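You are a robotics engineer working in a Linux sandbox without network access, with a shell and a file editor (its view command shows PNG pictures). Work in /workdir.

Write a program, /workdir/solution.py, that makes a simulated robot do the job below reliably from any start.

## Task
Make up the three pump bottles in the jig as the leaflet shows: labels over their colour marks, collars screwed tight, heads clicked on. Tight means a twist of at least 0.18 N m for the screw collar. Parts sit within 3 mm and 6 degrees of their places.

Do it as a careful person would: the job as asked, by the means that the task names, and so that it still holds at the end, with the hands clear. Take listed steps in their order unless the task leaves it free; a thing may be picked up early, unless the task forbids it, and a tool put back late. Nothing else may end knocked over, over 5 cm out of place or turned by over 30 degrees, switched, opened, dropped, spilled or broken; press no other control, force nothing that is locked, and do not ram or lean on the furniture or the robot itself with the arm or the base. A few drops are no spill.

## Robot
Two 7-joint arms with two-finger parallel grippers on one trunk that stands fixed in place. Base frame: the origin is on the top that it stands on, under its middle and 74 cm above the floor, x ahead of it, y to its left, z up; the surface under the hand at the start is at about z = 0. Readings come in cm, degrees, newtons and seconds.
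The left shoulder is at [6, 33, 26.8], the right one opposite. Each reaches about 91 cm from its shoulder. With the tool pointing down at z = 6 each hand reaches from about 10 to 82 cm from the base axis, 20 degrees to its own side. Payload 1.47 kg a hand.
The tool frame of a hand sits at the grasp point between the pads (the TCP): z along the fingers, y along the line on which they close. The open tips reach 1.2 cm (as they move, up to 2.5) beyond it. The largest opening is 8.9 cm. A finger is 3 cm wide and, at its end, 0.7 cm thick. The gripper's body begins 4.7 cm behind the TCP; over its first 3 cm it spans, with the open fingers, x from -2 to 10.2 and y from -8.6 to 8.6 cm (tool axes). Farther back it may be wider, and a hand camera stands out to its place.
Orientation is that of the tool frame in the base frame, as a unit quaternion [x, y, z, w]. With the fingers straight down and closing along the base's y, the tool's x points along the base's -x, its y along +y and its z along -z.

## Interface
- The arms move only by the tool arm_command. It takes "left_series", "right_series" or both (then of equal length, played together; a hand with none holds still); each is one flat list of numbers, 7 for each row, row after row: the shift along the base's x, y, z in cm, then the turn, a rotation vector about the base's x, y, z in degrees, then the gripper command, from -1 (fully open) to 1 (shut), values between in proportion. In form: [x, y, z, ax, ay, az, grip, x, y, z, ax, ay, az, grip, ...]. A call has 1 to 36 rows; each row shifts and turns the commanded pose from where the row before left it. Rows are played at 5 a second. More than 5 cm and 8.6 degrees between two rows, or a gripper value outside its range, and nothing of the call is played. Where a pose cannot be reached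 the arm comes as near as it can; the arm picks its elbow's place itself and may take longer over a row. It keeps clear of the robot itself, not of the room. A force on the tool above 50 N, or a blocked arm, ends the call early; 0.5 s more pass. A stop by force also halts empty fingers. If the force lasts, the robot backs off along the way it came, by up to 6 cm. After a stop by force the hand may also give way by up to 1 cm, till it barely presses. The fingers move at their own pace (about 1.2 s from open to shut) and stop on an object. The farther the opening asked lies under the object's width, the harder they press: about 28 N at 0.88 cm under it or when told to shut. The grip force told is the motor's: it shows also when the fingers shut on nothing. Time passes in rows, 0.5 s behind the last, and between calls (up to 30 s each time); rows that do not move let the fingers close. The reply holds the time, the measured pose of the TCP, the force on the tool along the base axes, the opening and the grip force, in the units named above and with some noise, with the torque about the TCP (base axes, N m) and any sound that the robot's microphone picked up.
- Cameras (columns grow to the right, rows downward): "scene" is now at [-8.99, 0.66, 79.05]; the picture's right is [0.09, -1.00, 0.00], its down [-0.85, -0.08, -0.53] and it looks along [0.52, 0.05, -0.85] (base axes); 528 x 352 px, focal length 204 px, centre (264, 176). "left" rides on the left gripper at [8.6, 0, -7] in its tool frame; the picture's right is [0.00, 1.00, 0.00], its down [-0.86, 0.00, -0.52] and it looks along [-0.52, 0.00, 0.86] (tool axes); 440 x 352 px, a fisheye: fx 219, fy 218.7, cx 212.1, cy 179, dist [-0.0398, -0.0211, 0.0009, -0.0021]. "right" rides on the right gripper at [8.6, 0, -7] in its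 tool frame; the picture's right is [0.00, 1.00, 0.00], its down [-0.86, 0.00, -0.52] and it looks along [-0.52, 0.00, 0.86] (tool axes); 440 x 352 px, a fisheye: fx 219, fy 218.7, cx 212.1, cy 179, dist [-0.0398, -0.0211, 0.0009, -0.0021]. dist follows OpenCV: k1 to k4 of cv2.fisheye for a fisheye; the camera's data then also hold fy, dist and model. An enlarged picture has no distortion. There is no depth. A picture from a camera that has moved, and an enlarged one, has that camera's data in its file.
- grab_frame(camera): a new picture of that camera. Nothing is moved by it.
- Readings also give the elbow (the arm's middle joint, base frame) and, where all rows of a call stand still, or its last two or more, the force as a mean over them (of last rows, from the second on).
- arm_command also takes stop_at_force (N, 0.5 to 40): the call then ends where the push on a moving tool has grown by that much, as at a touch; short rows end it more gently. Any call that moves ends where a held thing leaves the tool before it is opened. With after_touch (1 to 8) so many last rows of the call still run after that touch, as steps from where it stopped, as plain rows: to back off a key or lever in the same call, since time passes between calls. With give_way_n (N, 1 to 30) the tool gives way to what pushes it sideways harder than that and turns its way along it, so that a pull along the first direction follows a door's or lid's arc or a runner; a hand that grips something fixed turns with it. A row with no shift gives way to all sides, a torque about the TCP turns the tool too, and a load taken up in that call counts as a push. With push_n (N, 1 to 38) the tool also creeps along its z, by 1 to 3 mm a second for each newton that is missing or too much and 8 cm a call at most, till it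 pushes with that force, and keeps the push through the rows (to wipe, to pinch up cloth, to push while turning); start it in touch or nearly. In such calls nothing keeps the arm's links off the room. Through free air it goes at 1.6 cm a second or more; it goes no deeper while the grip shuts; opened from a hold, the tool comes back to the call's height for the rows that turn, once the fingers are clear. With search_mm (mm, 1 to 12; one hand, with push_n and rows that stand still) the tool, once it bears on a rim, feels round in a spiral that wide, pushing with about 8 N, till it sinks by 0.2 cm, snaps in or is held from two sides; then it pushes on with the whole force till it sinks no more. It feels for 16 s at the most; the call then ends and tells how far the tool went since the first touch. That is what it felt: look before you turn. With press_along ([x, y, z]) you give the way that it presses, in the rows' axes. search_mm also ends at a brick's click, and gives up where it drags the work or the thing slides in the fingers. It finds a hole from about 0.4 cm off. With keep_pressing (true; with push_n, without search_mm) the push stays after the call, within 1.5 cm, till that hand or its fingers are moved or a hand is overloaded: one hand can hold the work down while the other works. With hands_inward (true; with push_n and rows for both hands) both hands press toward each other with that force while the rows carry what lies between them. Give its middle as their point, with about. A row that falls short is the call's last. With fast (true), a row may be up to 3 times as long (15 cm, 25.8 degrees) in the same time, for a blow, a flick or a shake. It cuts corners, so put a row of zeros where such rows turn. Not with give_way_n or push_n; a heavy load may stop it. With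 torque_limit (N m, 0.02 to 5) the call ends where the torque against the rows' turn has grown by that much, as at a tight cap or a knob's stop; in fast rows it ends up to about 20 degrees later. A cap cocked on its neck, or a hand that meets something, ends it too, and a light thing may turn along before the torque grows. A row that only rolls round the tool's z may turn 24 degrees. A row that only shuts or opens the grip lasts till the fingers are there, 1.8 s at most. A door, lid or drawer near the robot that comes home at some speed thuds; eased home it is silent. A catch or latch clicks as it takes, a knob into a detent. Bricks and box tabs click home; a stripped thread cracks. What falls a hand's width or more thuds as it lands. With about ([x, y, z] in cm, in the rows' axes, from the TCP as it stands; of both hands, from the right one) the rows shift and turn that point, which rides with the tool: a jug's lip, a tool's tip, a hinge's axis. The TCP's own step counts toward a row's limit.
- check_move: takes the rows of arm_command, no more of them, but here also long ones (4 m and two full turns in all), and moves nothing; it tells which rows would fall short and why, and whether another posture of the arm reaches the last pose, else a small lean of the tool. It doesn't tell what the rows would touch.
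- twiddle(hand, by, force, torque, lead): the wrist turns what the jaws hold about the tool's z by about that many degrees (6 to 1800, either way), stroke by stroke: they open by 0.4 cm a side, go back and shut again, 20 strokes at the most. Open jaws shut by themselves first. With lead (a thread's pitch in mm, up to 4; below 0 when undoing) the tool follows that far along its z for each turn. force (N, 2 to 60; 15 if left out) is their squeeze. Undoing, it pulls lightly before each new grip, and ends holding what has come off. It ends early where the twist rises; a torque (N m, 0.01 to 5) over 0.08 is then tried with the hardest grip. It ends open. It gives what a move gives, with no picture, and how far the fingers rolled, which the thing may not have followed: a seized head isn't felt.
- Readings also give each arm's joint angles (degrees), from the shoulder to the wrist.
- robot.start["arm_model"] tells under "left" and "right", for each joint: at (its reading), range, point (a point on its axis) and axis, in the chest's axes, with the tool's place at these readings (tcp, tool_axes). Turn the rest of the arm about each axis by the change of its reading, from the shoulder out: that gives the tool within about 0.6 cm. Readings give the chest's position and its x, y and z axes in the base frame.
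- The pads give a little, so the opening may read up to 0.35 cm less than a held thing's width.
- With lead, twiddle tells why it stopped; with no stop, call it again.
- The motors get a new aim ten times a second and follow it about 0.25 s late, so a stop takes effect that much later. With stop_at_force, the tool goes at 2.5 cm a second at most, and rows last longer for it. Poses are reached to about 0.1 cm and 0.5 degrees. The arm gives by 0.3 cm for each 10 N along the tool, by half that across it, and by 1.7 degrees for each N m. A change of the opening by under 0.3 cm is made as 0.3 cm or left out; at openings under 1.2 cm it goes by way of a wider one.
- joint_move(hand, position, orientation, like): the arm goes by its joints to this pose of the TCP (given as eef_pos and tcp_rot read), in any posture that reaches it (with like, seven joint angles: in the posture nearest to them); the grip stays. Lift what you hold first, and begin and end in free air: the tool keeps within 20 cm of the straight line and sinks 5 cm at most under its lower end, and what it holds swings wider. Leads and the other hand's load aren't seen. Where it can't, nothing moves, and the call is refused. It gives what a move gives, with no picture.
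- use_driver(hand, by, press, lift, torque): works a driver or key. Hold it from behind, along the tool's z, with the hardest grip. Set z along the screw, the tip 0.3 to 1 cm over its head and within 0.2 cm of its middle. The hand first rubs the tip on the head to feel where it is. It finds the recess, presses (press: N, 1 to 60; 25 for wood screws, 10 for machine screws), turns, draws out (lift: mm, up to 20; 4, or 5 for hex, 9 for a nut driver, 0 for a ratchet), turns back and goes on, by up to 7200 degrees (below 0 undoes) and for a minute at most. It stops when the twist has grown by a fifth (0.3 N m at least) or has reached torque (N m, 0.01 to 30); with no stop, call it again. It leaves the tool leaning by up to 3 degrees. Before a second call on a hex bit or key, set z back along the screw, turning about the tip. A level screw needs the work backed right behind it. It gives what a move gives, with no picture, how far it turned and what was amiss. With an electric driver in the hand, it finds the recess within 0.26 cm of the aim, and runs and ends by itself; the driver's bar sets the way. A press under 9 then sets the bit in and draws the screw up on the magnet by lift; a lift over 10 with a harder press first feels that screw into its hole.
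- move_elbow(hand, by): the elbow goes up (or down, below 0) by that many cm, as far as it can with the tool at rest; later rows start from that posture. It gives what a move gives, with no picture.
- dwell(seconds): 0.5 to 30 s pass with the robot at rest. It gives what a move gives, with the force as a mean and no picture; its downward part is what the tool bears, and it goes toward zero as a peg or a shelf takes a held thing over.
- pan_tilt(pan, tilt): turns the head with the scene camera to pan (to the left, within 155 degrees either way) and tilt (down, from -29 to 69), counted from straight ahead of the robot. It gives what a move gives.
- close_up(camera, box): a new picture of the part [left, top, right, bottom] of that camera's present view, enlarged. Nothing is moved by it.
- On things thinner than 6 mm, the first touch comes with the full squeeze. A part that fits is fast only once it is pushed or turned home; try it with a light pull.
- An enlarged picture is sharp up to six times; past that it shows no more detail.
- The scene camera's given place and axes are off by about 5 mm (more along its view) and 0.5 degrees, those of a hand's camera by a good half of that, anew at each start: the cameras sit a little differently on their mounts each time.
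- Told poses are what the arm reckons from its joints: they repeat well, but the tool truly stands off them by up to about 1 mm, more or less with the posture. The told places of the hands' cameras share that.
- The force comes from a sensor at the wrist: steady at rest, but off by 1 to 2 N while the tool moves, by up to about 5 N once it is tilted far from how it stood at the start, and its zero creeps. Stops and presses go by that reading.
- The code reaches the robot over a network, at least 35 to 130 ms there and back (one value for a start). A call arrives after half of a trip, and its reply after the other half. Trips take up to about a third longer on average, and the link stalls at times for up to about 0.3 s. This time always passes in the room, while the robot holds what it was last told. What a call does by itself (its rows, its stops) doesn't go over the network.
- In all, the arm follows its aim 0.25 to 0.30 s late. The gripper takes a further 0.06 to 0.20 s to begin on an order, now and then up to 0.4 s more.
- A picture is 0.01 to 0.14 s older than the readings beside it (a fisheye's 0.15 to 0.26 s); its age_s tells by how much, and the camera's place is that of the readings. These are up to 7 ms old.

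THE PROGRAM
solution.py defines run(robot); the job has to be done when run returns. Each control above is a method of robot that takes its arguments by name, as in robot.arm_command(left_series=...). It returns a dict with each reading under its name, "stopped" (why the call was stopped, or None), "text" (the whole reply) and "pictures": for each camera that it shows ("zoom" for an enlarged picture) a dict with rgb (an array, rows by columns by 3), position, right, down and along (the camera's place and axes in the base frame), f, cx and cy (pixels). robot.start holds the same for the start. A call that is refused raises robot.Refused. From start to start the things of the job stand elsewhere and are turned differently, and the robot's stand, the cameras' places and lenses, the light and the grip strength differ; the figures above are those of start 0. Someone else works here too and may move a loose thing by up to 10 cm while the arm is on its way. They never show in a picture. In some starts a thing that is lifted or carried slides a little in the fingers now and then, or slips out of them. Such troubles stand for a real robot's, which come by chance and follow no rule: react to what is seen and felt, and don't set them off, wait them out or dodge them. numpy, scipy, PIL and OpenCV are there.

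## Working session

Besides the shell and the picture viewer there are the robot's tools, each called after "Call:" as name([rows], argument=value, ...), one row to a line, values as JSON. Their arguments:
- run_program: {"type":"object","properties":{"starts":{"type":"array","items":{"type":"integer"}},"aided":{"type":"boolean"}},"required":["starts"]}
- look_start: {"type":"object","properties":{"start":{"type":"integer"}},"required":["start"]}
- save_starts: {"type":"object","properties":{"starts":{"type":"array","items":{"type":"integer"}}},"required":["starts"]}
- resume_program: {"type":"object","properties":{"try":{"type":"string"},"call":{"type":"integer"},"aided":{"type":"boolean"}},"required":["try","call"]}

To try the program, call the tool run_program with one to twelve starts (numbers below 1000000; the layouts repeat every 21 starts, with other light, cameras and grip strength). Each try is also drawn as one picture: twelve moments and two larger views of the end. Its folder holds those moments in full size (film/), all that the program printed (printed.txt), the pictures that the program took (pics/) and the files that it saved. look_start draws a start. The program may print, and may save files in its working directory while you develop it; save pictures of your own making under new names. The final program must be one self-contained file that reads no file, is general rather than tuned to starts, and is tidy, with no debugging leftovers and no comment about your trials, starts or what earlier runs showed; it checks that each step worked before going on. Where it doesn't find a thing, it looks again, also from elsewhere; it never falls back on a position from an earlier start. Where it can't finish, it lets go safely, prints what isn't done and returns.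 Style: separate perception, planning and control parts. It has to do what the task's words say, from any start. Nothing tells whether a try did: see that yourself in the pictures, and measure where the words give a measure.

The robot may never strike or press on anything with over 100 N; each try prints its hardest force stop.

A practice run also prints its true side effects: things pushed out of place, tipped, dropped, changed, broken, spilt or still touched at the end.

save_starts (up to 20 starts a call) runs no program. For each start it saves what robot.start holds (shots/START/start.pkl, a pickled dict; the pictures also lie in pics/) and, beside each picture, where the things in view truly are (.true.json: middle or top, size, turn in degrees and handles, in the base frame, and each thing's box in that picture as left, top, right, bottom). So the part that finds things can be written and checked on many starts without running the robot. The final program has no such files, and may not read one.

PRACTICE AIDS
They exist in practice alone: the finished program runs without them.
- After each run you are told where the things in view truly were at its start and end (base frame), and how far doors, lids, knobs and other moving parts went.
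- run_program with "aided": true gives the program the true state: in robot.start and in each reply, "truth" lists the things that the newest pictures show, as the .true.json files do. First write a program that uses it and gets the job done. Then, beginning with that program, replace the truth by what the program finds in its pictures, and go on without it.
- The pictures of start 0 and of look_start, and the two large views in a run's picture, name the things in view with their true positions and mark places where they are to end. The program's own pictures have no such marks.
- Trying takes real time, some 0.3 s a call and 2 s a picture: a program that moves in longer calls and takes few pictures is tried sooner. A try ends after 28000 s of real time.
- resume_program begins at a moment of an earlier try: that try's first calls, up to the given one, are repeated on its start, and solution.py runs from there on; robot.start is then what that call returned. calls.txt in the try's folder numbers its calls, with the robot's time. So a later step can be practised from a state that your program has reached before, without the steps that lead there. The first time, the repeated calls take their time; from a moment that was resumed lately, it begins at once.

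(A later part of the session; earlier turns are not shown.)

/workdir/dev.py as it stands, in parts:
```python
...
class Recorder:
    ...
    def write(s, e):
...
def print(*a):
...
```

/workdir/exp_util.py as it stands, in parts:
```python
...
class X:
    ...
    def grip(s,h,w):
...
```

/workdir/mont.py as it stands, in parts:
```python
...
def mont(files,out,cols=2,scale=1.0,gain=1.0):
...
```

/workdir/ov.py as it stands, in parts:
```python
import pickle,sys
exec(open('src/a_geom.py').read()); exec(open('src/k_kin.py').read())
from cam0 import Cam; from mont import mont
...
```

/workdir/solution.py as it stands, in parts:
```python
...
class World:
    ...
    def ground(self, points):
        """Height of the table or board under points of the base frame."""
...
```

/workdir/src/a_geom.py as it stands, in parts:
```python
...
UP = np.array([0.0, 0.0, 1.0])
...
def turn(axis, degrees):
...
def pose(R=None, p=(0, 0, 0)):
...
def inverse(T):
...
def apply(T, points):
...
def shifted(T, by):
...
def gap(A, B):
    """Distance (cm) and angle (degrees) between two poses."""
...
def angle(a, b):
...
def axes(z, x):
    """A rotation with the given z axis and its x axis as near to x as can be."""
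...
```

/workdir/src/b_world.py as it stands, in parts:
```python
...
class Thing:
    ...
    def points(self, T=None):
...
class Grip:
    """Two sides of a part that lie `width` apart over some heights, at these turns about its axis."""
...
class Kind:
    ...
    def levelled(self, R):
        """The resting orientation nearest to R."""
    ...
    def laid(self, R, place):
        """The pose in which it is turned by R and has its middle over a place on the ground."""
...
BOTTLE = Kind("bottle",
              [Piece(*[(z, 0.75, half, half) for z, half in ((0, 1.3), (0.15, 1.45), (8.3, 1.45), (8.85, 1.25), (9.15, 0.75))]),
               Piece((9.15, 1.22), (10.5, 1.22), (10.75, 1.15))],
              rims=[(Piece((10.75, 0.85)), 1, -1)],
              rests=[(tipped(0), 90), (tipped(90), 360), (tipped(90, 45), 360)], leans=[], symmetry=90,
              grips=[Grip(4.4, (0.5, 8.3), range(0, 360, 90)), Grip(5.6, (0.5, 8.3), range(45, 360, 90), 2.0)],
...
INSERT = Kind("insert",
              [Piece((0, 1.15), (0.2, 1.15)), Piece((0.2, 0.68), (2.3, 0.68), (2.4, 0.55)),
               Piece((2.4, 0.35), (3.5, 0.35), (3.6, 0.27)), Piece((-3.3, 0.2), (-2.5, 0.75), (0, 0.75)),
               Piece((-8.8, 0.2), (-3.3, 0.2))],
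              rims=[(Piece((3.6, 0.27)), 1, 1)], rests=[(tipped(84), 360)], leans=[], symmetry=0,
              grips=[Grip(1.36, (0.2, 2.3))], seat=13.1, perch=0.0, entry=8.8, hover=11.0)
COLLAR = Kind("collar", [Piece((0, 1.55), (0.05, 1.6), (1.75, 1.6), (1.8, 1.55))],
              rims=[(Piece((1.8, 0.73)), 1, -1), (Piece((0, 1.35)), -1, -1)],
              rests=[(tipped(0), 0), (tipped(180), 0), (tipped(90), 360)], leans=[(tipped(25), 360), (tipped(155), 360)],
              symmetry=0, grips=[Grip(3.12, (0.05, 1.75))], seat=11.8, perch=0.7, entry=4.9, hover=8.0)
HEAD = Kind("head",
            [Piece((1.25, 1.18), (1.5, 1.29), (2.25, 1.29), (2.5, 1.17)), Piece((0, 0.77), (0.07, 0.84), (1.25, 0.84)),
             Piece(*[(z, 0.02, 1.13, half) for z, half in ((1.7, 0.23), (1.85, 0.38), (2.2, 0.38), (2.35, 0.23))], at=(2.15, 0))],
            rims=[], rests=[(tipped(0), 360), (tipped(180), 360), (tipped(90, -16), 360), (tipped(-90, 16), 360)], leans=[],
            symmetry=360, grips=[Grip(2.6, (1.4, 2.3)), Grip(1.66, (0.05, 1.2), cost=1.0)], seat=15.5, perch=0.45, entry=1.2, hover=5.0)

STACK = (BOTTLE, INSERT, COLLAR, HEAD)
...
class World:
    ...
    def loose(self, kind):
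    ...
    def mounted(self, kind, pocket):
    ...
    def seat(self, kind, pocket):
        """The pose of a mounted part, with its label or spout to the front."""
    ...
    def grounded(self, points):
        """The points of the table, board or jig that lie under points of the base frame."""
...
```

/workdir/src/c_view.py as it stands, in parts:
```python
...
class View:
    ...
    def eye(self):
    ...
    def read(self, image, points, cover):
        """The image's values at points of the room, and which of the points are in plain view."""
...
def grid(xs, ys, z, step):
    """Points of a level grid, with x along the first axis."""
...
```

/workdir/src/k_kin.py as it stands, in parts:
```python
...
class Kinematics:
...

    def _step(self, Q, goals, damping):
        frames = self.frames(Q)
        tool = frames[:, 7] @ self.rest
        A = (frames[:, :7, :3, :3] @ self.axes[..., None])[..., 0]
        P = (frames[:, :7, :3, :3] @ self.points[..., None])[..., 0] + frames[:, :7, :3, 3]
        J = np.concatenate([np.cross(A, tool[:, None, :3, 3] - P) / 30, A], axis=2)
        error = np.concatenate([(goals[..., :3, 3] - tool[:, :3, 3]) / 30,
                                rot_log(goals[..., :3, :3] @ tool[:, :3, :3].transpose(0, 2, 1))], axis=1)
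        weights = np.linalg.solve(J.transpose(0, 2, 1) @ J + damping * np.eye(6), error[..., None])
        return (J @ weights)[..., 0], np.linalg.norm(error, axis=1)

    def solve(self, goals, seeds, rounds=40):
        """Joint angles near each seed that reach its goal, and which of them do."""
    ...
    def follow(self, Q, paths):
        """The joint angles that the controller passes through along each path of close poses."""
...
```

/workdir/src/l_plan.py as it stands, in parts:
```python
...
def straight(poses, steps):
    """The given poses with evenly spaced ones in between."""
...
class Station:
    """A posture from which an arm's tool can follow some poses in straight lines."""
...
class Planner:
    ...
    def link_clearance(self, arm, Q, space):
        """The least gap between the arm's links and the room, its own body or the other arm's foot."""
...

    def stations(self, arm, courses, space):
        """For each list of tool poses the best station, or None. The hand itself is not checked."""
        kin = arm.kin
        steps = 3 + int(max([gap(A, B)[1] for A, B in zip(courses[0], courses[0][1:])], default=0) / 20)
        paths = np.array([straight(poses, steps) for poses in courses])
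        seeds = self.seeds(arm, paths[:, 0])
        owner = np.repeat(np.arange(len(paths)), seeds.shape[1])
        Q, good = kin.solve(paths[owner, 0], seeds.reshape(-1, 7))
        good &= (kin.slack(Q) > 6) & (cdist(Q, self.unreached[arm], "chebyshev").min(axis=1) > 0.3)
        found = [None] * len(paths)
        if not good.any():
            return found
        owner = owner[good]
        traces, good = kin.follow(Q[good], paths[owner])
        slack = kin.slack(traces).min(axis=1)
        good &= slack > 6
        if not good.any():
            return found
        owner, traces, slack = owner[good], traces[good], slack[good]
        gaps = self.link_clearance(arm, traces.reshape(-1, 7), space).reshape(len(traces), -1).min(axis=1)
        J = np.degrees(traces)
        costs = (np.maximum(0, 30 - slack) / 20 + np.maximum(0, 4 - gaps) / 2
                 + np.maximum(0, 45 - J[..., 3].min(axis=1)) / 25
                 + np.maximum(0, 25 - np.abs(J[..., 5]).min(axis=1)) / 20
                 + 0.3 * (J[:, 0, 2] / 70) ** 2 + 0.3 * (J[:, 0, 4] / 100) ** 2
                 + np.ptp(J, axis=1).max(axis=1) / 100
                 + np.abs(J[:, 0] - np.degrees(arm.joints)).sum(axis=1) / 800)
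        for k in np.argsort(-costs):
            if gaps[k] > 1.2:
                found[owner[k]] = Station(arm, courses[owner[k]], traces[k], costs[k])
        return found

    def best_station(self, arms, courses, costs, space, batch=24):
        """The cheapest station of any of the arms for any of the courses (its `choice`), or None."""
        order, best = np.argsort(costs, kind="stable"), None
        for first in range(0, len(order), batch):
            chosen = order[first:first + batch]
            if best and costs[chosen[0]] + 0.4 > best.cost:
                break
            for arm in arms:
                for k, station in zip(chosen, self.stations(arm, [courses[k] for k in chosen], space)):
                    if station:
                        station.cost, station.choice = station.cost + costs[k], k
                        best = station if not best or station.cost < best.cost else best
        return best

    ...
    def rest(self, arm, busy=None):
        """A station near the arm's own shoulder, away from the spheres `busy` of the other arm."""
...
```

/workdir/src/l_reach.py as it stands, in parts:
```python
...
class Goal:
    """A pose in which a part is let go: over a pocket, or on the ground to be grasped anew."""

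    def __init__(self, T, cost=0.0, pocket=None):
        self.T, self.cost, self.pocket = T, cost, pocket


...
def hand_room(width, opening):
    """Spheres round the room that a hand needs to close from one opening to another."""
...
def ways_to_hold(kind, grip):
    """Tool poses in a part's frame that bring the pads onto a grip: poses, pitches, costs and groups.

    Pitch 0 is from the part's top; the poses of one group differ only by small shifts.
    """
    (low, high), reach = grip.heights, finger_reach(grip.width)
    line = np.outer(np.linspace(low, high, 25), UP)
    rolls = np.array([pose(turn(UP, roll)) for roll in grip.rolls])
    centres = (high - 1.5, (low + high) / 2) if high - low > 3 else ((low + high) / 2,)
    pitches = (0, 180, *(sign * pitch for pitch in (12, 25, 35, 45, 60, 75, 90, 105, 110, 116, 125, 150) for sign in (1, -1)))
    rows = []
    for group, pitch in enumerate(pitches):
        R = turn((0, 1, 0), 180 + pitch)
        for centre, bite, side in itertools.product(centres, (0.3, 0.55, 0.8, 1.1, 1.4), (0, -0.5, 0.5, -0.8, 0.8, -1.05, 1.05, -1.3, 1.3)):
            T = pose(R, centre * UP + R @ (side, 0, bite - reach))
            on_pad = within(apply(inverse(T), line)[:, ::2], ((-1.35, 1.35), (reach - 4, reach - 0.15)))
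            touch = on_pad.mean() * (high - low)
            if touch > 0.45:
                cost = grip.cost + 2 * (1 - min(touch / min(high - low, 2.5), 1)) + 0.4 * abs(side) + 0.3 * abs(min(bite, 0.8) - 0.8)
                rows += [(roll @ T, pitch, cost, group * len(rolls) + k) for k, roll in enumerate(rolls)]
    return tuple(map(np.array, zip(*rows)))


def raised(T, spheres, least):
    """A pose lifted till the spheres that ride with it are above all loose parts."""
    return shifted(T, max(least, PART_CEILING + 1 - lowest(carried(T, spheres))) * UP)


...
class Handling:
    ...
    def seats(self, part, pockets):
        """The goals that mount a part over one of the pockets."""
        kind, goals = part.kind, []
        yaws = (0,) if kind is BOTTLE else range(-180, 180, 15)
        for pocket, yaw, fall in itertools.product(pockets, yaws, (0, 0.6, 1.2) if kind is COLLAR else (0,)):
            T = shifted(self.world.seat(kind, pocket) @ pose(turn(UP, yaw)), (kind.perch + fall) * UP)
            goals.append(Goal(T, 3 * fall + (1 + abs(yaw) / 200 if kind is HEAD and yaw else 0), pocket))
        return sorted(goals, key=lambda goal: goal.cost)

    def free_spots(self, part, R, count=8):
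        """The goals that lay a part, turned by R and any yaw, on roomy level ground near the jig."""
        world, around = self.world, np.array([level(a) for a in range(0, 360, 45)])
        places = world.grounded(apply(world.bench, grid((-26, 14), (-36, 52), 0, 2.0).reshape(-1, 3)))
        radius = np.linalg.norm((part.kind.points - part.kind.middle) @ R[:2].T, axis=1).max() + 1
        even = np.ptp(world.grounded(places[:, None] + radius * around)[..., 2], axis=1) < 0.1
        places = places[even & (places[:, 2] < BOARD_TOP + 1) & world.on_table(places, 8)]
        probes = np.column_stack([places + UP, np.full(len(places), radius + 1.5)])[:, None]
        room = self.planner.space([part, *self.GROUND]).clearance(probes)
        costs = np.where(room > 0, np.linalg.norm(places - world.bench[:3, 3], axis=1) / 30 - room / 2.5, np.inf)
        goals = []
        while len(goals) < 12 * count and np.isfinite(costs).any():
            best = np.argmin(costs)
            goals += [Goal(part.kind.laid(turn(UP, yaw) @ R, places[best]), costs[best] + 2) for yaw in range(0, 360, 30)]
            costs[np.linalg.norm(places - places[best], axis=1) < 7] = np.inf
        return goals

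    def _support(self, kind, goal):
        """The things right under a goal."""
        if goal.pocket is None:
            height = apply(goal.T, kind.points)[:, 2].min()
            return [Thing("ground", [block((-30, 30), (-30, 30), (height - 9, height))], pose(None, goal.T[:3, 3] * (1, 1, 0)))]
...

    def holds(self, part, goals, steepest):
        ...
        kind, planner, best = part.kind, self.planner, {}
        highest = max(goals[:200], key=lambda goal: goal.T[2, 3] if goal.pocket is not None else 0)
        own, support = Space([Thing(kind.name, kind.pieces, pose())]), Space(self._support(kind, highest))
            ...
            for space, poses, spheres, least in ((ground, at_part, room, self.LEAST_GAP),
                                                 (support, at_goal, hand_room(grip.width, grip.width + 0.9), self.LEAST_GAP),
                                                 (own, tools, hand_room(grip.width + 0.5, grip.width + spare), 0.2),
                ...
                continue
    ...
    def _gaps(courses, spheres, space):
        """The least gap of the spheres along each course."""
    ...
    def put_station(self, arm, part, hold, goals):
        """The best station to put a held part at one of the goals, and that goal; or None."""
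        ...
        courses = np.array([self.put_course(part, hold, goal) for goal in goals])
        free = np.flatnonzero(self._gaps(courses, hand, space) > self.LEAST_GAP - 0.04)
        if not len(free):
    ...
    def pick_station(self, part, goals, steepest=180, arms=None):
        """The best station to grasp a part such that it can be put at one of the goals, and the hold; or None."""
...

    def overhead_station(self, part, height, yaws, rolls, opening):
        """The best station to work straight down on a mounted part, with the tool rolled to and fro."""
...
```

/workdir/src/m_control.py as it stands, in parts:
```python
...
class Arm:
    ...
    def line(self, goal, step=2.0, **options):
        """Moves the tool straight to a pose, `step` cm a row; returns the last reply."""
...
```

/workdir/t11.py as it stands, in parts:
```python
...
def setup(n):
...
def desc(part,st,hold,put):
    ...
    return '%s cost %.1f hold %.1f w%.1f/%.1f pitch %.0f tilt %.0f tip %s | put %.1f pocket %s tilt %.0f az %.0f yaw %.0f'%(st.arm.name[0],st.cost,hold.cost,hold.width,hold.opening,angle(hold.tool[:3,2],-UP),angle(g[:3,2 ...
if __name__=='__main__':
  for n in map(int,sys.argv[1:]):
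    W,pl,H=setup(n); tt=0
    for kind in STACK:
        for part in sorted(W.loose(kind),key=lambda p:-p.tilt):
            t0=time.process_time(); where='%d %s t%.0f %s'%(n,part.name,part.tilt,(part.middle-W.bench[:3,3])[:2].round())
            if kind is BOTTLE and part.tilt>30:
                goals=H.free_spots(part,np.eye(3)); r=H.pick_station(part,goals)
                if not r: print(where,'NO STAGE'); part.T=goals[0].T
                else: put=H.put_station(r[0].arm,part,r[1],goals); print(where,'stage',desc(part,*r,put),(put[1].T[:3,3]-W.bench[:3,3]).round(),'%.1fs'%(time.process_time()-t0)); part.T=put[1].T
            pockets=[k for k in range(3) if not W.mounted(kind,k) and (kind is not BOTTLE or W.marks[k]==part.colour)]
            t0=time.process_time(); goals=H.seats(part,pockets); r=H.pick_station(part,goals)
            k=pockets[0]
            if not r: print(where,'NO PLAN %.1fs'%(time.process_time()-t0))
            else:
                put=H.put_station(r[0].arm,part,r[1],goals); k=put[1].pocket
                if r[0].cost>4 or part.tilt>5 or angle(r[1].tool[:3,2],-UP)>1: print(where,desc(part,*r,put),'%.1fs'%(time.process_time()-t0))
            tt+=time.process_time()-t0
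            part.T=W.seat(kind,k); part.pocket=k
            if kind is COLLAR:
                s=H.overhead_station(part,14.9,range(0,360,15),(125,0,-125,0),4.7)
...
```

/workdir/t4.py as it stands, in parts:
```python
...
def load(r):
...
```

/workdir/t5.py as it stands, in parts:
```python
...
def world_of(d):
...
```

```bash
cd /workdir; python3 - <<'EOF'
s=open('src/k_kin.py').read()
s=s.replace('''    def _step(self, Q, goals, damping):
        frames = self.frames(Q)
        tool = frames[:, 7] @ self.rest
        A = (frames[:, :7, :3, :3] @ self.axes[..., None])[..., 0]
        P = (frames[:, :7, :3, :3] @ self.points[..., None])[..., 0] + frames[:, :7, :3, 3]
        J = np.concatenate([np.cross(A, tool[:, None, :3, 3] - P) / 30, A], axis=2)
''','''    def _motions(self, Q):
        """The tool's pose, and how each joint shifts and turns it."""
        frames = self.frames(Q)
        tool = frames[:, 7] @ self.rest
        A = (frames[:, :7, :3, :3] @ self.axes[..., None])[..., 0]
        P = (frames[:, :7, :3, :3] @ self.points[..., None])[..., 0] + frames[:, :7, :3, 3]
        return tool, np.concatenate([np.cross(A, tool[:, None, :3, 3] - P) / 30, A], axis=2)

    def swivel(self, Q):
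        """The joint motion that swings the elbow and leaves the tool at rest."""
        return np.linalg.svd(self._motions(Q)[1])[0][..., 6]

    def _step(self, Q, goals, damping):
        tool, J = self._motions(Q)
''')
open('src/k_kin.py','w').write(s)

s=open('src/l_plan.py').read()
a=s.index('    def stations(self'); b=s.index('    def best_station(')
s=s[:a]+'''    def stations(self, arm, courses, space):
        """For each list of tool poses the best station, or None. The hand itself is not checked."""
        steps = 3 + int(max([gap(A, B)[1] for A, B in zip(courses[0], courses[0][1:])], default=0) / 20)
        paths = np.array([straight(poses, steps) for poses in courses])
        seeds = self.seeds(arm, paths[:, 0])
        owner, Q = np.repeat(np.arange(len(paths)), seeds.shape[1]), seeds.reshape(-1, 7)
        found = [None] * len(paths)
        for _ in range(2):
            cramped = {}
            for k, trace, cost, room in sorted(self._traces(arm, paths, owner, Q, space), key=lambda t: t[2]):
                if room > 1.2 and (found[k] is None or cost < found[k].cost):
                    found[k] = Station(arm, courses[k], trace, cost)
                cramped.setdefault(k, trace[0] if room < 3 else None)
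            cramped = {k: q for k, q in cramped.items() if q is not None}
            if not cramped:
                break
            Q, swings = np.array(list(cramped.values())), np.array([-1.3, -0.85, -0.4, 0.4, 0.85, 1.3])
            Q = (Q[:, None] + swings[:, None] * arm.kin.swivel(Q)[:, None]).reshape(-1, 7)
            owner = np.repeat(list(cramped), len(swings))
        return found

    def _traces(self, arm, paths, owner, seeds, space):
        """For each seed that leads along its path: the path's number, the joint angles, a cost and the least gap."""
        kin = arm.kin
        Q, good = kin.solve(paths[owner, 0], seeds)
        good &= (kin.slack(Q) > 6) & (cdist(Q, self.unreached[arm], "chebyshev").min(axis=1) > 0.3)
        if not good.any():
            return []
        owner = owner[good]
        traces, good = kin.follow(Q[good], paths[owner])
        slack = kin.slack(traces).min(axis=1)
        good &= slack > 6
        if not good.any():
            return []
        owner, traces, slack = owner[good], traces[good], slack[good]
        gaps = self.link_clearance(arm, traces.reshape(-1, 7), space).reshape(len(traces), -1).min(axis=1)
        J = np.degrees(traces)
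        costs = (np.maximum(0, 30 - slack) / 20 + np.maximum(0, 4 - gaps) / 2
                 + np.maximum(0, 45 - J[..., 3].min(axis=1)) / 25
                 + np.maximum(0, 25 - np.abs(J[..., 5]).min(axis=1)) / 20
                 + 0.3 * (J[:, 0, 2] / 70) ** 2 + 0.3 * (J[:, 0, 4] / 100) ** 2
                 + np.ptp(J[..., :6], axis=1).max(axis=1) / 100
                 + np.abs(J[:, 0] - np.degrees(arm.joints)).sum(axis=1) / 800)
        return zip(owner, traces, costs, gaps)

'''+s[b:]
open('src/l_plan.py','w').write(s)

s=open('src/l_reach.py').read()
s=s.replace("centres = (high - 1.5, (low + high) / 2) if high - low > 3 else ((low + high) / 2,)","centres = (high - 1.5, (low + high) / 2, low + 1.5) if high - low > 3 else ((low + high) / 2,)")
s=s.replace("(12, 25, 35, 45, 60, 75, 90, 105, 110, 116, 125, 150)","(12, 25, 35, 45, 55, 65, 77, 90, 103, 125, 135, 145, 162)")
a=s.index('    rows = []\n    for group'); b=s.index('def raised(')
s=s[:a]+'''    shifts = list(itertools.product((0.3, 0.55, 0.8, 1.1, 1.4), (0, -0.5, 0.5, -0.8, 0.8, -1.05, 1.05, -1.3, 1.3)))
    rows = []
    for group, (pitch, centre) in enumerate(itertools.product(pitches, centres)):
        R = turn((0, 1, 0), 180 + pitch)
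        for bite, side in shifts:
            T = pose(R, centre * UP + R @ (side, 0, bite - reach))
            x, _, z = apply(inverse(T), line).T
            inset = np.minimum(np.minimum(1.55 - np.abs(x), reach - z), z - reach + 4)
            firmness = np.clip(inset / 0.5, 0, 1).mean() * (high - low) / min(high - low, 2.5)
            if firmness > 0.3 and inset.max() > 0.4:
                cost = grip.cost + 3 * (1 - min(firmness, 1)) + 0.2 * abs(side) + 0.1 * (high - centre) * (len(centres) > 1)
                rows += [(roll @ T, pitch, cost, group * len(rolls) + k) for k, roll in enumerate(rolls)]
    return tuple(map(np.array, zip(*rows)))


'''+s[b:]
s=s.replace('''    def free_spots(self, part, R, count=8):''','''    def free_spots(self, part, R, falls=(0,)):''')
s=s.replace('''        while len(goals) < 12 * count and np.isfinite(costs).any():
            best = np.argmin(costs)
            goals += [Goal(part.kind.laid(turn(UP, yaw) @ R, places[best]), costs[best] + 2) for yaw in range(0, 360, 30)]
            costs[np.linalg.norm(places - places[best], axis=1) < 7] = np.inf
        return goals
''','''        for _ in range(6):
            best = np.argmin(costs)
            if np.isfinite(costs[best]):
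                goals += [Goal(part.kind.laid(turn(UP, yaw) @ R, places[best]), fall, costs[best] + 2)
                          for yaw in range(0, 360, 30) for fall in falls]
            costs[np.linalg.norm(places - places[best], axis=1) < 7] = np.inf
        return sorted(goals, key=lambda goal: goal.cost)
''')
s=s.replace('''    """A pose in which a part is let go: over a pocket, or on the ground to be grasped anew."""

    def __init__(self, T, cost=0.0, pocket=None):
        self.T, self.cost, self.pocket = T, cost, pocket
''','''    """A pose in which a part is let go, `fall` above its rest: in a pocket's stack, or on the ground."""

    def __init__(self, rest, fall, cost, pocket=None):
        self.T, self.fall, self.cost, self.pocket = shifted(rest, fall * UP), fall, cost + 3 * fall, pocket
''')
s=s.replace('''        for pocket, yaw, fall in itertools.product(pockets, yaws, (0, 0.6, 1.2) if kind is COLLAR else (0,)):
            T = shifted(self.world.seat(kind, pocket) @ pose(turn(UP, yaw)), (kind.perch + fall) * UP)
            goals.append(Goal(T, 3 * fall + (1 + abs(yaw) / 200 if kind is HEAD and yaw else 0), pocket))
''','''        for pocket, yaw, fall in itertools.product(pockets, yaws, (0, 1) if kind is COLLAR else (0,)):
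            T = self.world.seat(kind, pocket) @ pose(turn(UP, yaw), kind.perch * UP)
            goals.append(Goal(T, fall, 1 + abs(yaw) / 200 if kind is HEAD and yaw else 0, pocket))
''')
s=s.replace("height = apply(goal.T, kind.points)[:, 2].min()","height = apply(goal.T, kind.points)[:, 2].min() - goal.fall")
s=s.replace("highest = max(goals[:200], key=lambda goal: goal.T[2, 3] if goal.pocket is not None else 0)","highest = max(goals, key=lambda goal: goal.fall)")
s=s.replace("(support, at_goal, hand_room(grip.width, grip.width + 0.9), self.LEAST_GAP),","(support, at_goal, hand_room(grip.width, grip.width + 0.9), 0.1),")
s=s.replace("self._gaps(courses, hand, space) > self.LEAST_GAP - 0.04)","self._gaps(courses, hand, space) > 0.08)")
s=s.replace('''    def overhead_station(''','''    def choices(self, part, pockets):
        """Sets of goals for a part, from the plainest way to mount it to a mere move into the open."""
        kind, seats = part.kind, self.seats(part, pockets)
        if kind is not BOTTLE or part.tilt < 20:
            yield seats, 0
            yield seats, 35
        if kind is not INSERT and 10 < part.tilt < 120:
            yield self.free_spots(part, np.eye(3)), 90
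        if kind is not BOTTLE and part.tilt < 120:
            yield seats, 110
        if part.tilt > 120:
            for R, _ in kind.rests:
                if abs(R[2, 2]) < 0.5:
                    yield self.free_spots(part, R, (0, 0.4, 0.8)), 180
            yield self.free_spots(part, turn((0, 1, 0), -90), (0, 0.4, 0.8, 1.2)), 180
        yield self.free_spots(part, kind.levelled(part.T[:3, :3])), 180

    def plan(self, part, pockets):
        """The station and hold to grasp a part by, and the goals to take it to; or None."""
        for goals, steepest in self.choices(part, pockets):
            found = self.pick_station(part, goals, steepest)
            if found:
                return *found, goals
        return None

    def overhead_station(''')
open('src/l_reach.py','w').write(s)
s=open('src/b_world.py').read()
s=s.replace("Grip(1.66, (0.05, 1.2), cost=1.0)","Grip(1.66, (0.05, 1.2), cost=0.3)")
open('src/b_world.py','w').write(s)

s=open('t11.py').read()
a=s.index("if __name__=='__main__':")
s=s[:a]+'''if __name__=='__main__':
  for n in map(int,sys.argv[1:]):
    W,pl,H=setup(n); tt=0
    for kind in STACK:
        for part in sorted(W.loose(kind),key=lambda p:-p.tilt):
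          pockets=[k for k in range(3) if not W.mounted(kind,k) and (kind is not BOTTLE or W.marks[k]==part.colour)]; k=pockets[0]
          for step in range(4):
            t0=time.process_time(); where='%d %s t%.0f %s'%(n,part.name,part.tilt,(part.middle-W.bench[:3,3])[:2].round())
            r=H.plan(part,pockets); tt+=time.process_time()-t0
            if not r: print(where,'NO PLAN'); break
            put=H.put_station(r[0].arm,part,r[1],r[2]); g=put[1]
            if r[0].cost>3.5 or part.tilt>5 or angle(r[1].tool[:3,2],-UP)>1 or g.pocket is None: print(where,desc(part,*r[:2],put),'fall',g.fall,'%.0fs'%(time.process_time()-t0))
            if g.pocket is not None: k=g.pocket; break
            part.T=kind.laid(kind.levelled(g.T[:3,:3]),W.grounded(apply(g.T,kind.middle)))
          part.T=W.seat(kind,k); part.pocket=k
          if kind is COLLAR:
                s=H.overhead_station(part,14.9,range(0,360,15),(125,0,-125,0),4.7)
                if not s or s.cost>2.5: print(where,'screw',s and s.cost)
    print(n,'cpu %.0f'%tt)
'''
open('t11.py','w').write(s)
EOF
(python3 t11.py 0 4 13 > v/a.txt 2>&1 & python3 t11.py 18 19 14 > v/b.txt 2>&1; wait); cat v/a.txt v/b.txt
```

```text
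0 collar t32 [  5. -38.] r cost 8.0 hold 3.7 w3.1/4.9 pitch 35 tilt 19 tip [ 0.36 -0.63  0.74] | put 0.4 pocket 0 tilt 35 az -15 yaw -135 fall 0 2s
0 cpu 12
4 green bottle t90 [11. 45.] l cost 3.6 hold 1.8 w4.4/6.2 pitch 45 tilt 45 tip [-0.   -0.78  6.02] | put 1.4 pocket None tilt 45 az 120 yaw 30 fall 0 2s
4 collar t25 [ 14. -25.] r cost 3.3 hold 2.0 w3.1/4.9 pitch 12 tilt 13 tip [0.   0.43 0.5 ] | put 0.4 pocket 0 tilt 12 az -180 yaw 90 fall 0 2s
4 collar t23 [ -3. -38.] r cost 4.3 hold 2.1 w3.1/4.9 pitch 35 tilt 13 tip [-0.3  -1.14  1.05] | put 0.4 pocket 1 tilt 35 az -45 yaw -120 fall 0 2s
4 head t180 [-23.  -0.] r cost 10.1 hold 4.9 w1.7/3.5 pitch 162 tilt 18 tip [0.65 0.17 1.16] | put 4.6 pocket None tilt 73 az -55 yaw -60 fall 0.4 12s
4 cpu 24
13 pink bottle t90 [20. 29.] l cost 4.0 hold 2.1 w4.4/6.2 pitch 90 tilt 0 tip [-0.   -0.55  2.  ] | put 1.3 pocket None tilt 0 az 122 yaw 109 fall 0 2s
13 pink bottle t90 [-24. -12.] l cost 6.8 hold 2.0 w4.4/6.2 pitch 77 tilt 13 tip [-0.   -0.65  4.76] | put 3.1 pocket None tilt 77 az 90 yaw 0 fall 0 2s
13 head t180 [ -6. -41.] r cost 6.7 hold 4.9 w2.6/4.4 pitch 145 tilt 35 tip [1.19 0.32 1.35] | put 1.2 pocket None tilt 35 az -94 yaw 101 fall 0 12s
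13 head t180 [-22.   0.] l cost 9.4 hold 4.9 w1.7/3.5 pitch 162 tilt 18 tip [0.65 0.17 1.16] | put 4.0 pocket None tilt 73 az 65 yaw 60 fall 0.4 12s
13 cpu 36
18 head t90 [  6. -38.] NO PLAN
18 cpu 13
19 green bottle t90 [21. 29.] l cost 5.5 hold 1.7 w4.4/6.2 pitch 77 tilt 13 tip [-0.   -0.78  6.62] | put 2.2 pocket None tilt 77 az -90 yaw -180 fall 0 2s
19 head t180 [-23.   1.] r cost 10.5 hold 5.3 w1.7/3.5 pitch 125 tilt 55 tip [ 0.26 -0.96 -0.27] | put 3.6 pocket None tilt 35 az -91 yaw -180 fall 0.8 3s
19 head t90 [-22.  -0.] l cost 4.5 hold 2.5 w1.7/3.5 pitch 55 tilt 35 tip [ 0.05 -0.19 -0.49] | put 1.4 pocket 0 tilt 55 az 105 yaw 0 fall 0 4s
19 cpu 17
14 pink bottle t90 [-24.   8.] r cost 6.0 hold 3.4 w4.4/6.2 pitch 77 tilt 13 tip [-0.   -0.89  7.11] | put 2.1 pocket None tilt 77 az -120 yaw 150 fall 0 4s
14 green bottle t90 [-1. 44.] l cost 3.6 hold 1.8 w4.4/6.2 pitch 55 tilt 35 tip [-0.   -0.9   6.17] | put 1.2 pocket None tilt 55 az 180 yaw 90 fall 0 3s
14 blue bottle t90 [-14. -44.] l cost 5.3 hold 3.2 w4.4/6.2 pitch 125 tilt 35 tip [-0.   -0.9   5.03] | put 1.2 pocket None tilt 35 az -176 yaw 94 fall 0 2s
14 blue bottle t90 [-24.  -8.] l cost 4.2 hold 1.7 w4.4/6.2 pitch 65 tilt 25 tip [-0.   -0.73  6.46] | put 1.5 pocket None tilt 65 az 180 yaw 90 fall 0 5s
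14 blue bottle t0 [-22. -16.] l cost 4.1 hold 2.1 w5.6/7.4 pitch 0 tilt 0 tip [ 0.  -0.   5.4] | put 0.5 pocket 2 tilt 0 az -78 yaw -0 fall 0 0s
14 cpu 23
```

```bash
cd /workdir; cat > t10.py <<'EOF'
from t11 import *
ims=[]
def rect(v,T,xs,ys,step):
    g=grid(xs,ys,0,step); val,seen=v.read(v.rgb,apply(T,g),np.zeros(v.rgb.shape[:2],np.uint8)); im=np.ascontiguousarray(val[...,::-1])
    for i in range(0,im.shape[0],round(1/step)): cv2.line(im,(0,i),(6,i),(0,0,255))
    for i in range(0,im.shape[1],round(1/step)): cv2.line(im,(i,0),(i,6),(0,0,255))
    return im
d=load('015_start19')
for v in d.sel('survey','left',False): ims.append(rect(v,d.bench@pose(None,(0,0,10.3)),(3,11),(15,39),.05))
mont(ims+[bgr(v)[100:261] for v in d.sel('survey','left',False)],'v/a.png',3,1,1.2)
W,pl,H=setup(18); p=max(W.loose(HEAD),key=lambda p:p.tilt); print(inverse(W.bench)@p.T)
for r in RUNS[::3]:
    d=load(r); W=world_of(d); t=[t for t in d.truth if 'leaflet' in t['name']][0]; print(np.array(t['centre'])-d.bench[:3,3],t['size'],t['yaw'],(inverse(W.bench)@W.leaflet)[:3,3],[ (t['name'],t['size']) for t in d.truth if 'rack' in t['name']])
EOF
python3 t10.py
```

```text
[[  0.89   0.26   0.37   5.88]
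 [  0.35   0.1   -0.93 -37.29]
 [ -0.28   0.96  -0.     1.29]
 [  0.     0.     0.     1.  ]]
[25.53  2.8  13.3 ] [42.0, 19.3, 26.5] -90.0 [15.5  3.   0. ] []
[25.04  0.29 13.3 ] [42.0, 19.3, 26.5] -90.0 [15.5  0.5 -0. ] []
[24.99 -2.46 13.31] [42.0, 19.3, 26.5] -88.0 [15.5 -2.   0. ] []
[25.14  2.75 13.3 ] [42.0, 19.3, 26.5] -91.0 [15.5  3.   0. ] []
[24.85  2.23 13.3 ] [42.0, 19.3, 26.5] -89.0 [15.5  2.5  0. ] []
[24.81 -0.82 13.29] [42.0, 19.3, 26.5] -90.0 [15.5 -0.5  0. ] []
```

View /workdir/v/a.png

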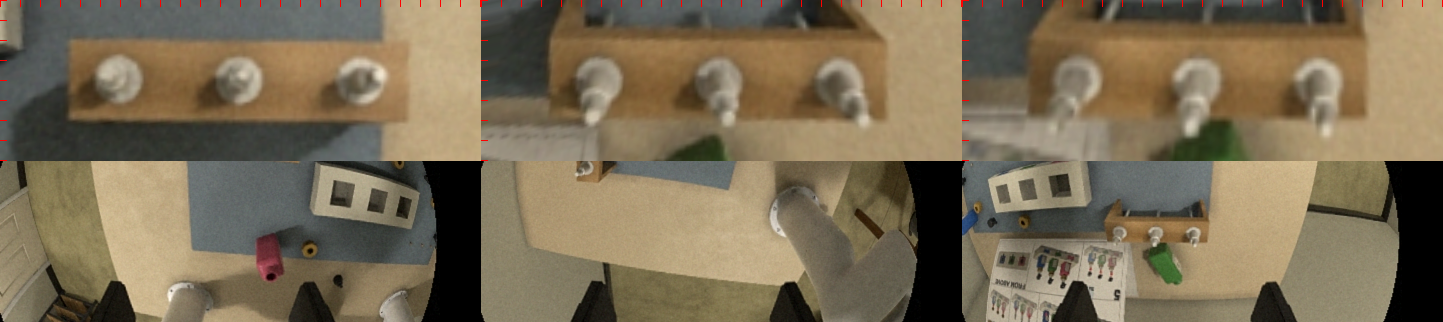

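```bash
cd /workdir; ls -la . src | head -80; wc -l src/*.py; cat build.py dev.py
```

```text
.:
total 232
drwxr-xr-x  8 agent agent  4096 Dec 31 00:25 .
drwxr-xr-x 22 root  root   4096 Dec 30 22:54 ..
-rw-r--r--  1 agent agent   252 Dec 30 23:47 build.py
-rw-r--r--  1 agent agent  2064 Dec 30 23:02 cam0.py
-rw-r--r--  1 agent agent  2732 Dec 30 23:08 carve.py
-rw-r--r--  1 agent agent  1038 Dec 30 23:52 dev.py
-rw-r--r--  1 agent agent  1638 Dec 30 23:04 exp1.py
-rw-r--r--  1 agent agent  1183 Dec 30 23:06 exp2.py
-rw-r--r--  1 agent agent  2258 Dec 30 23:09 exp3.py
-rw-r--r--  1 agent agent   800 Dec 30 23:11 exp4.py
-rw-r--r--  1 agent agent  1494 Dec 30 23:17 exp5.py
-rw-r--r--  1 agent agent  1211 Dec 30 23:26 exp6.py
-rw-r--r--  1 agent agent  1059 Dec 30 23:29 exp7.py
-rw-r--r--  1 agent agent   814 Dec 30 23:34 exp8.py
-rw-r--r--  1 agent agent  5036 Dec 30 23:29 exp_util.py
-rw-r--r--  1 agent agent   983 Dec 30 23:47 fake.py
-rw-r--r--  1 agent agent  3205 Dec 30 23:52 gather.py
-rw-r--r--  1 agent agent  1995 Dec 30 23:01 kin0.py
-rw-r--r--  1 agent agent   624 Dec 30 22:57 lay.py
-rw-r--r--  1 agent agent  2022 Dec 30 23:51 lib.py
-rw-r--r--  1 agent agent  1500 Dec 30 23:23 meas.py
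-rw-r--r--  1 agent agent   727 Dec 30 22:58 mont.py
-rw-r--r--  1 agent agent  1737 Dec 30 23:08 ov.py
drwxr-xr-x  2 agent agent  4096 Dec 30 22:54 pics
drwxr-xr-x 29 agent agent  4096 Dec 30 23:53 runs
drwxr-xr-x 42 agent agent  4096 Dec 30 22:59 shots
-rw-r--r--  1 agent agent   231 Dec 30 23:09 show.py
-rw-r--r--  1 agent agent 47337 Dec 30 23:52 solution.py
drwxr-xr-x  2 agent agent  4096 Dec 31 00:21 src
drwxr-xr-x  3 agent agent  4096 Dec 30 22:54 start0
-rw-r--r--  1 agent agent  1652 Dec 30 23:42 t1.py
-rw-r--r--  1 agent agent   935 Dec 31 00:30 t10.py
-rw-r--r--  1 agent agent  2611 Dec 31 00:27 t11.py
-rw-r--r--  1 agent agent  1290 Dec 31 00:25 t12.py
-rw-r--r--  1 agent agent  1020 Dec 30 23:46 t2.py
-rw-r--r--  1 agent agent  1684 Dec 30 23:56 t3.py
-rw-r--r--  1 agent agent  2718 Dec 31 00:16 t4.py
-rw-r--r--  1 agent agent   848 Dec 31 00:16 t5.py
-rw-r--r--  1 agent agent   507 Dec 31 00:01 t6.py
-rw-r--r--  1 agent agent  1864 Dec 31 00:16 t7.py
-rw-r--r--  1 agent agent  1269 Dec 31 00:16 t7s.py
-rw-r--r--  1 agent agent   569 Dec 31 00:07 t8.py
-rw-r--r--  1 agent agent  2799 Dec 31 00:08 t9.py
drwxr-xr-x  2 agent agent  4096 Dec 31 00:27 v

src:
total 112
drwxr-xr-x 2 agent agent  4096 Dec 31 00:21 .
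drwxr-xr-x 8 agent agent  4096 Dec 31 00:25 ..
-rw-r--r-- 1 agent agent  2385 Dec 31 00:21 a_geom.py
-rw-r--r-- 1 agent agent 13081 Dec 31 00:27 b_world.py
-rw-r--r-- 1 agent agent  7237 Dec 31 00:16 c_view.py
-rw-r--r-- 1 agent agent  2626 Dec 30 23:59 d_colour.py
-rw-r--r-- 1 agent agent  9251 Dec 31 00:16 e_fit.py
-rw-r--r-- 1 agent agent  6552 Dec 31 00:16 f_find.py
-rw-r--r-- 1 agent agent  5018 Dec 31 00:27 k_kin.py
-rw-r--r-- 1 agent agent 14159 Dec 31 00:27 l_plan.py
-rw-r--r-- 1 agent agent 13453 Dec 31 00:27 l_reach.py
-rw-r--r-- 1 agent agent  5163 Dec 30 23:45 m_control.py
-rw-r--r-- 1 agent agent  1829 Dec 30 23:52 p_eyes.py
   94 src/a_geom.py
  259 src/b_world.py
  151 src/c_view.py
   83 src/d_colour.py
  167 src/e_fit.py
  127 src/f_find.py
  102 src/k_kin.py
  274 src/l_plan.py
  234 src/l_reach.py
  134 src/m_control.py
   37 src/p_eyes.py
 1662 total
import glob,sys
src=''.join(open(f).read() for f in sorted(glob.glob('/workdir/src/*.py')))
for f in sys.argv[1:]: src+=open(f).read()
open('/workdir/solution.py','w').write(src); compile(src,'solution.py','exec'); print(len(src.splitlines()),'lines')


import pickle as _pickle, time as _time, traceback as _tb
np.set_printoptions(precision=2, suppress=True, linewidth=170)
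def _pack(r):
    r = dict(r)
    if r.get('pictures'):
        r['pictures'] = {k: dict(p, rgb=cv2.imencode('.png', np.ascontiguousarray(p['rgb']))[1].tobytes()) for k, p in r['pictures'].items()}
    return r
class Recorder:
    def __init__(s, robot):
        s.robot = robot; s.start = robot.start; s.Refused = robot.Refused; s.n = 0
        s.write(('start', {}, _pack(robot.start)))
    def write(s, e):
        with open('log.pkl', 'ab') as f: _pickle.dump(e, f)
    def note(s, *a): s.write(('note', a, None))
    def __getattr__(s, name):
        def f(**kw):
            s.n += 1
            try: r = getattr(s.robot, name)(**kw)
            except s.Refused as e:
                s.write((name, kw, str(e))); print('   REFUSED', s.n, name, e); raise
            s.write((name, kw, _pack(r))); return r
        return f
_print = print
def print(*a):
    with open('log.txt', 'a') as f: _print(*a, file=f)
```

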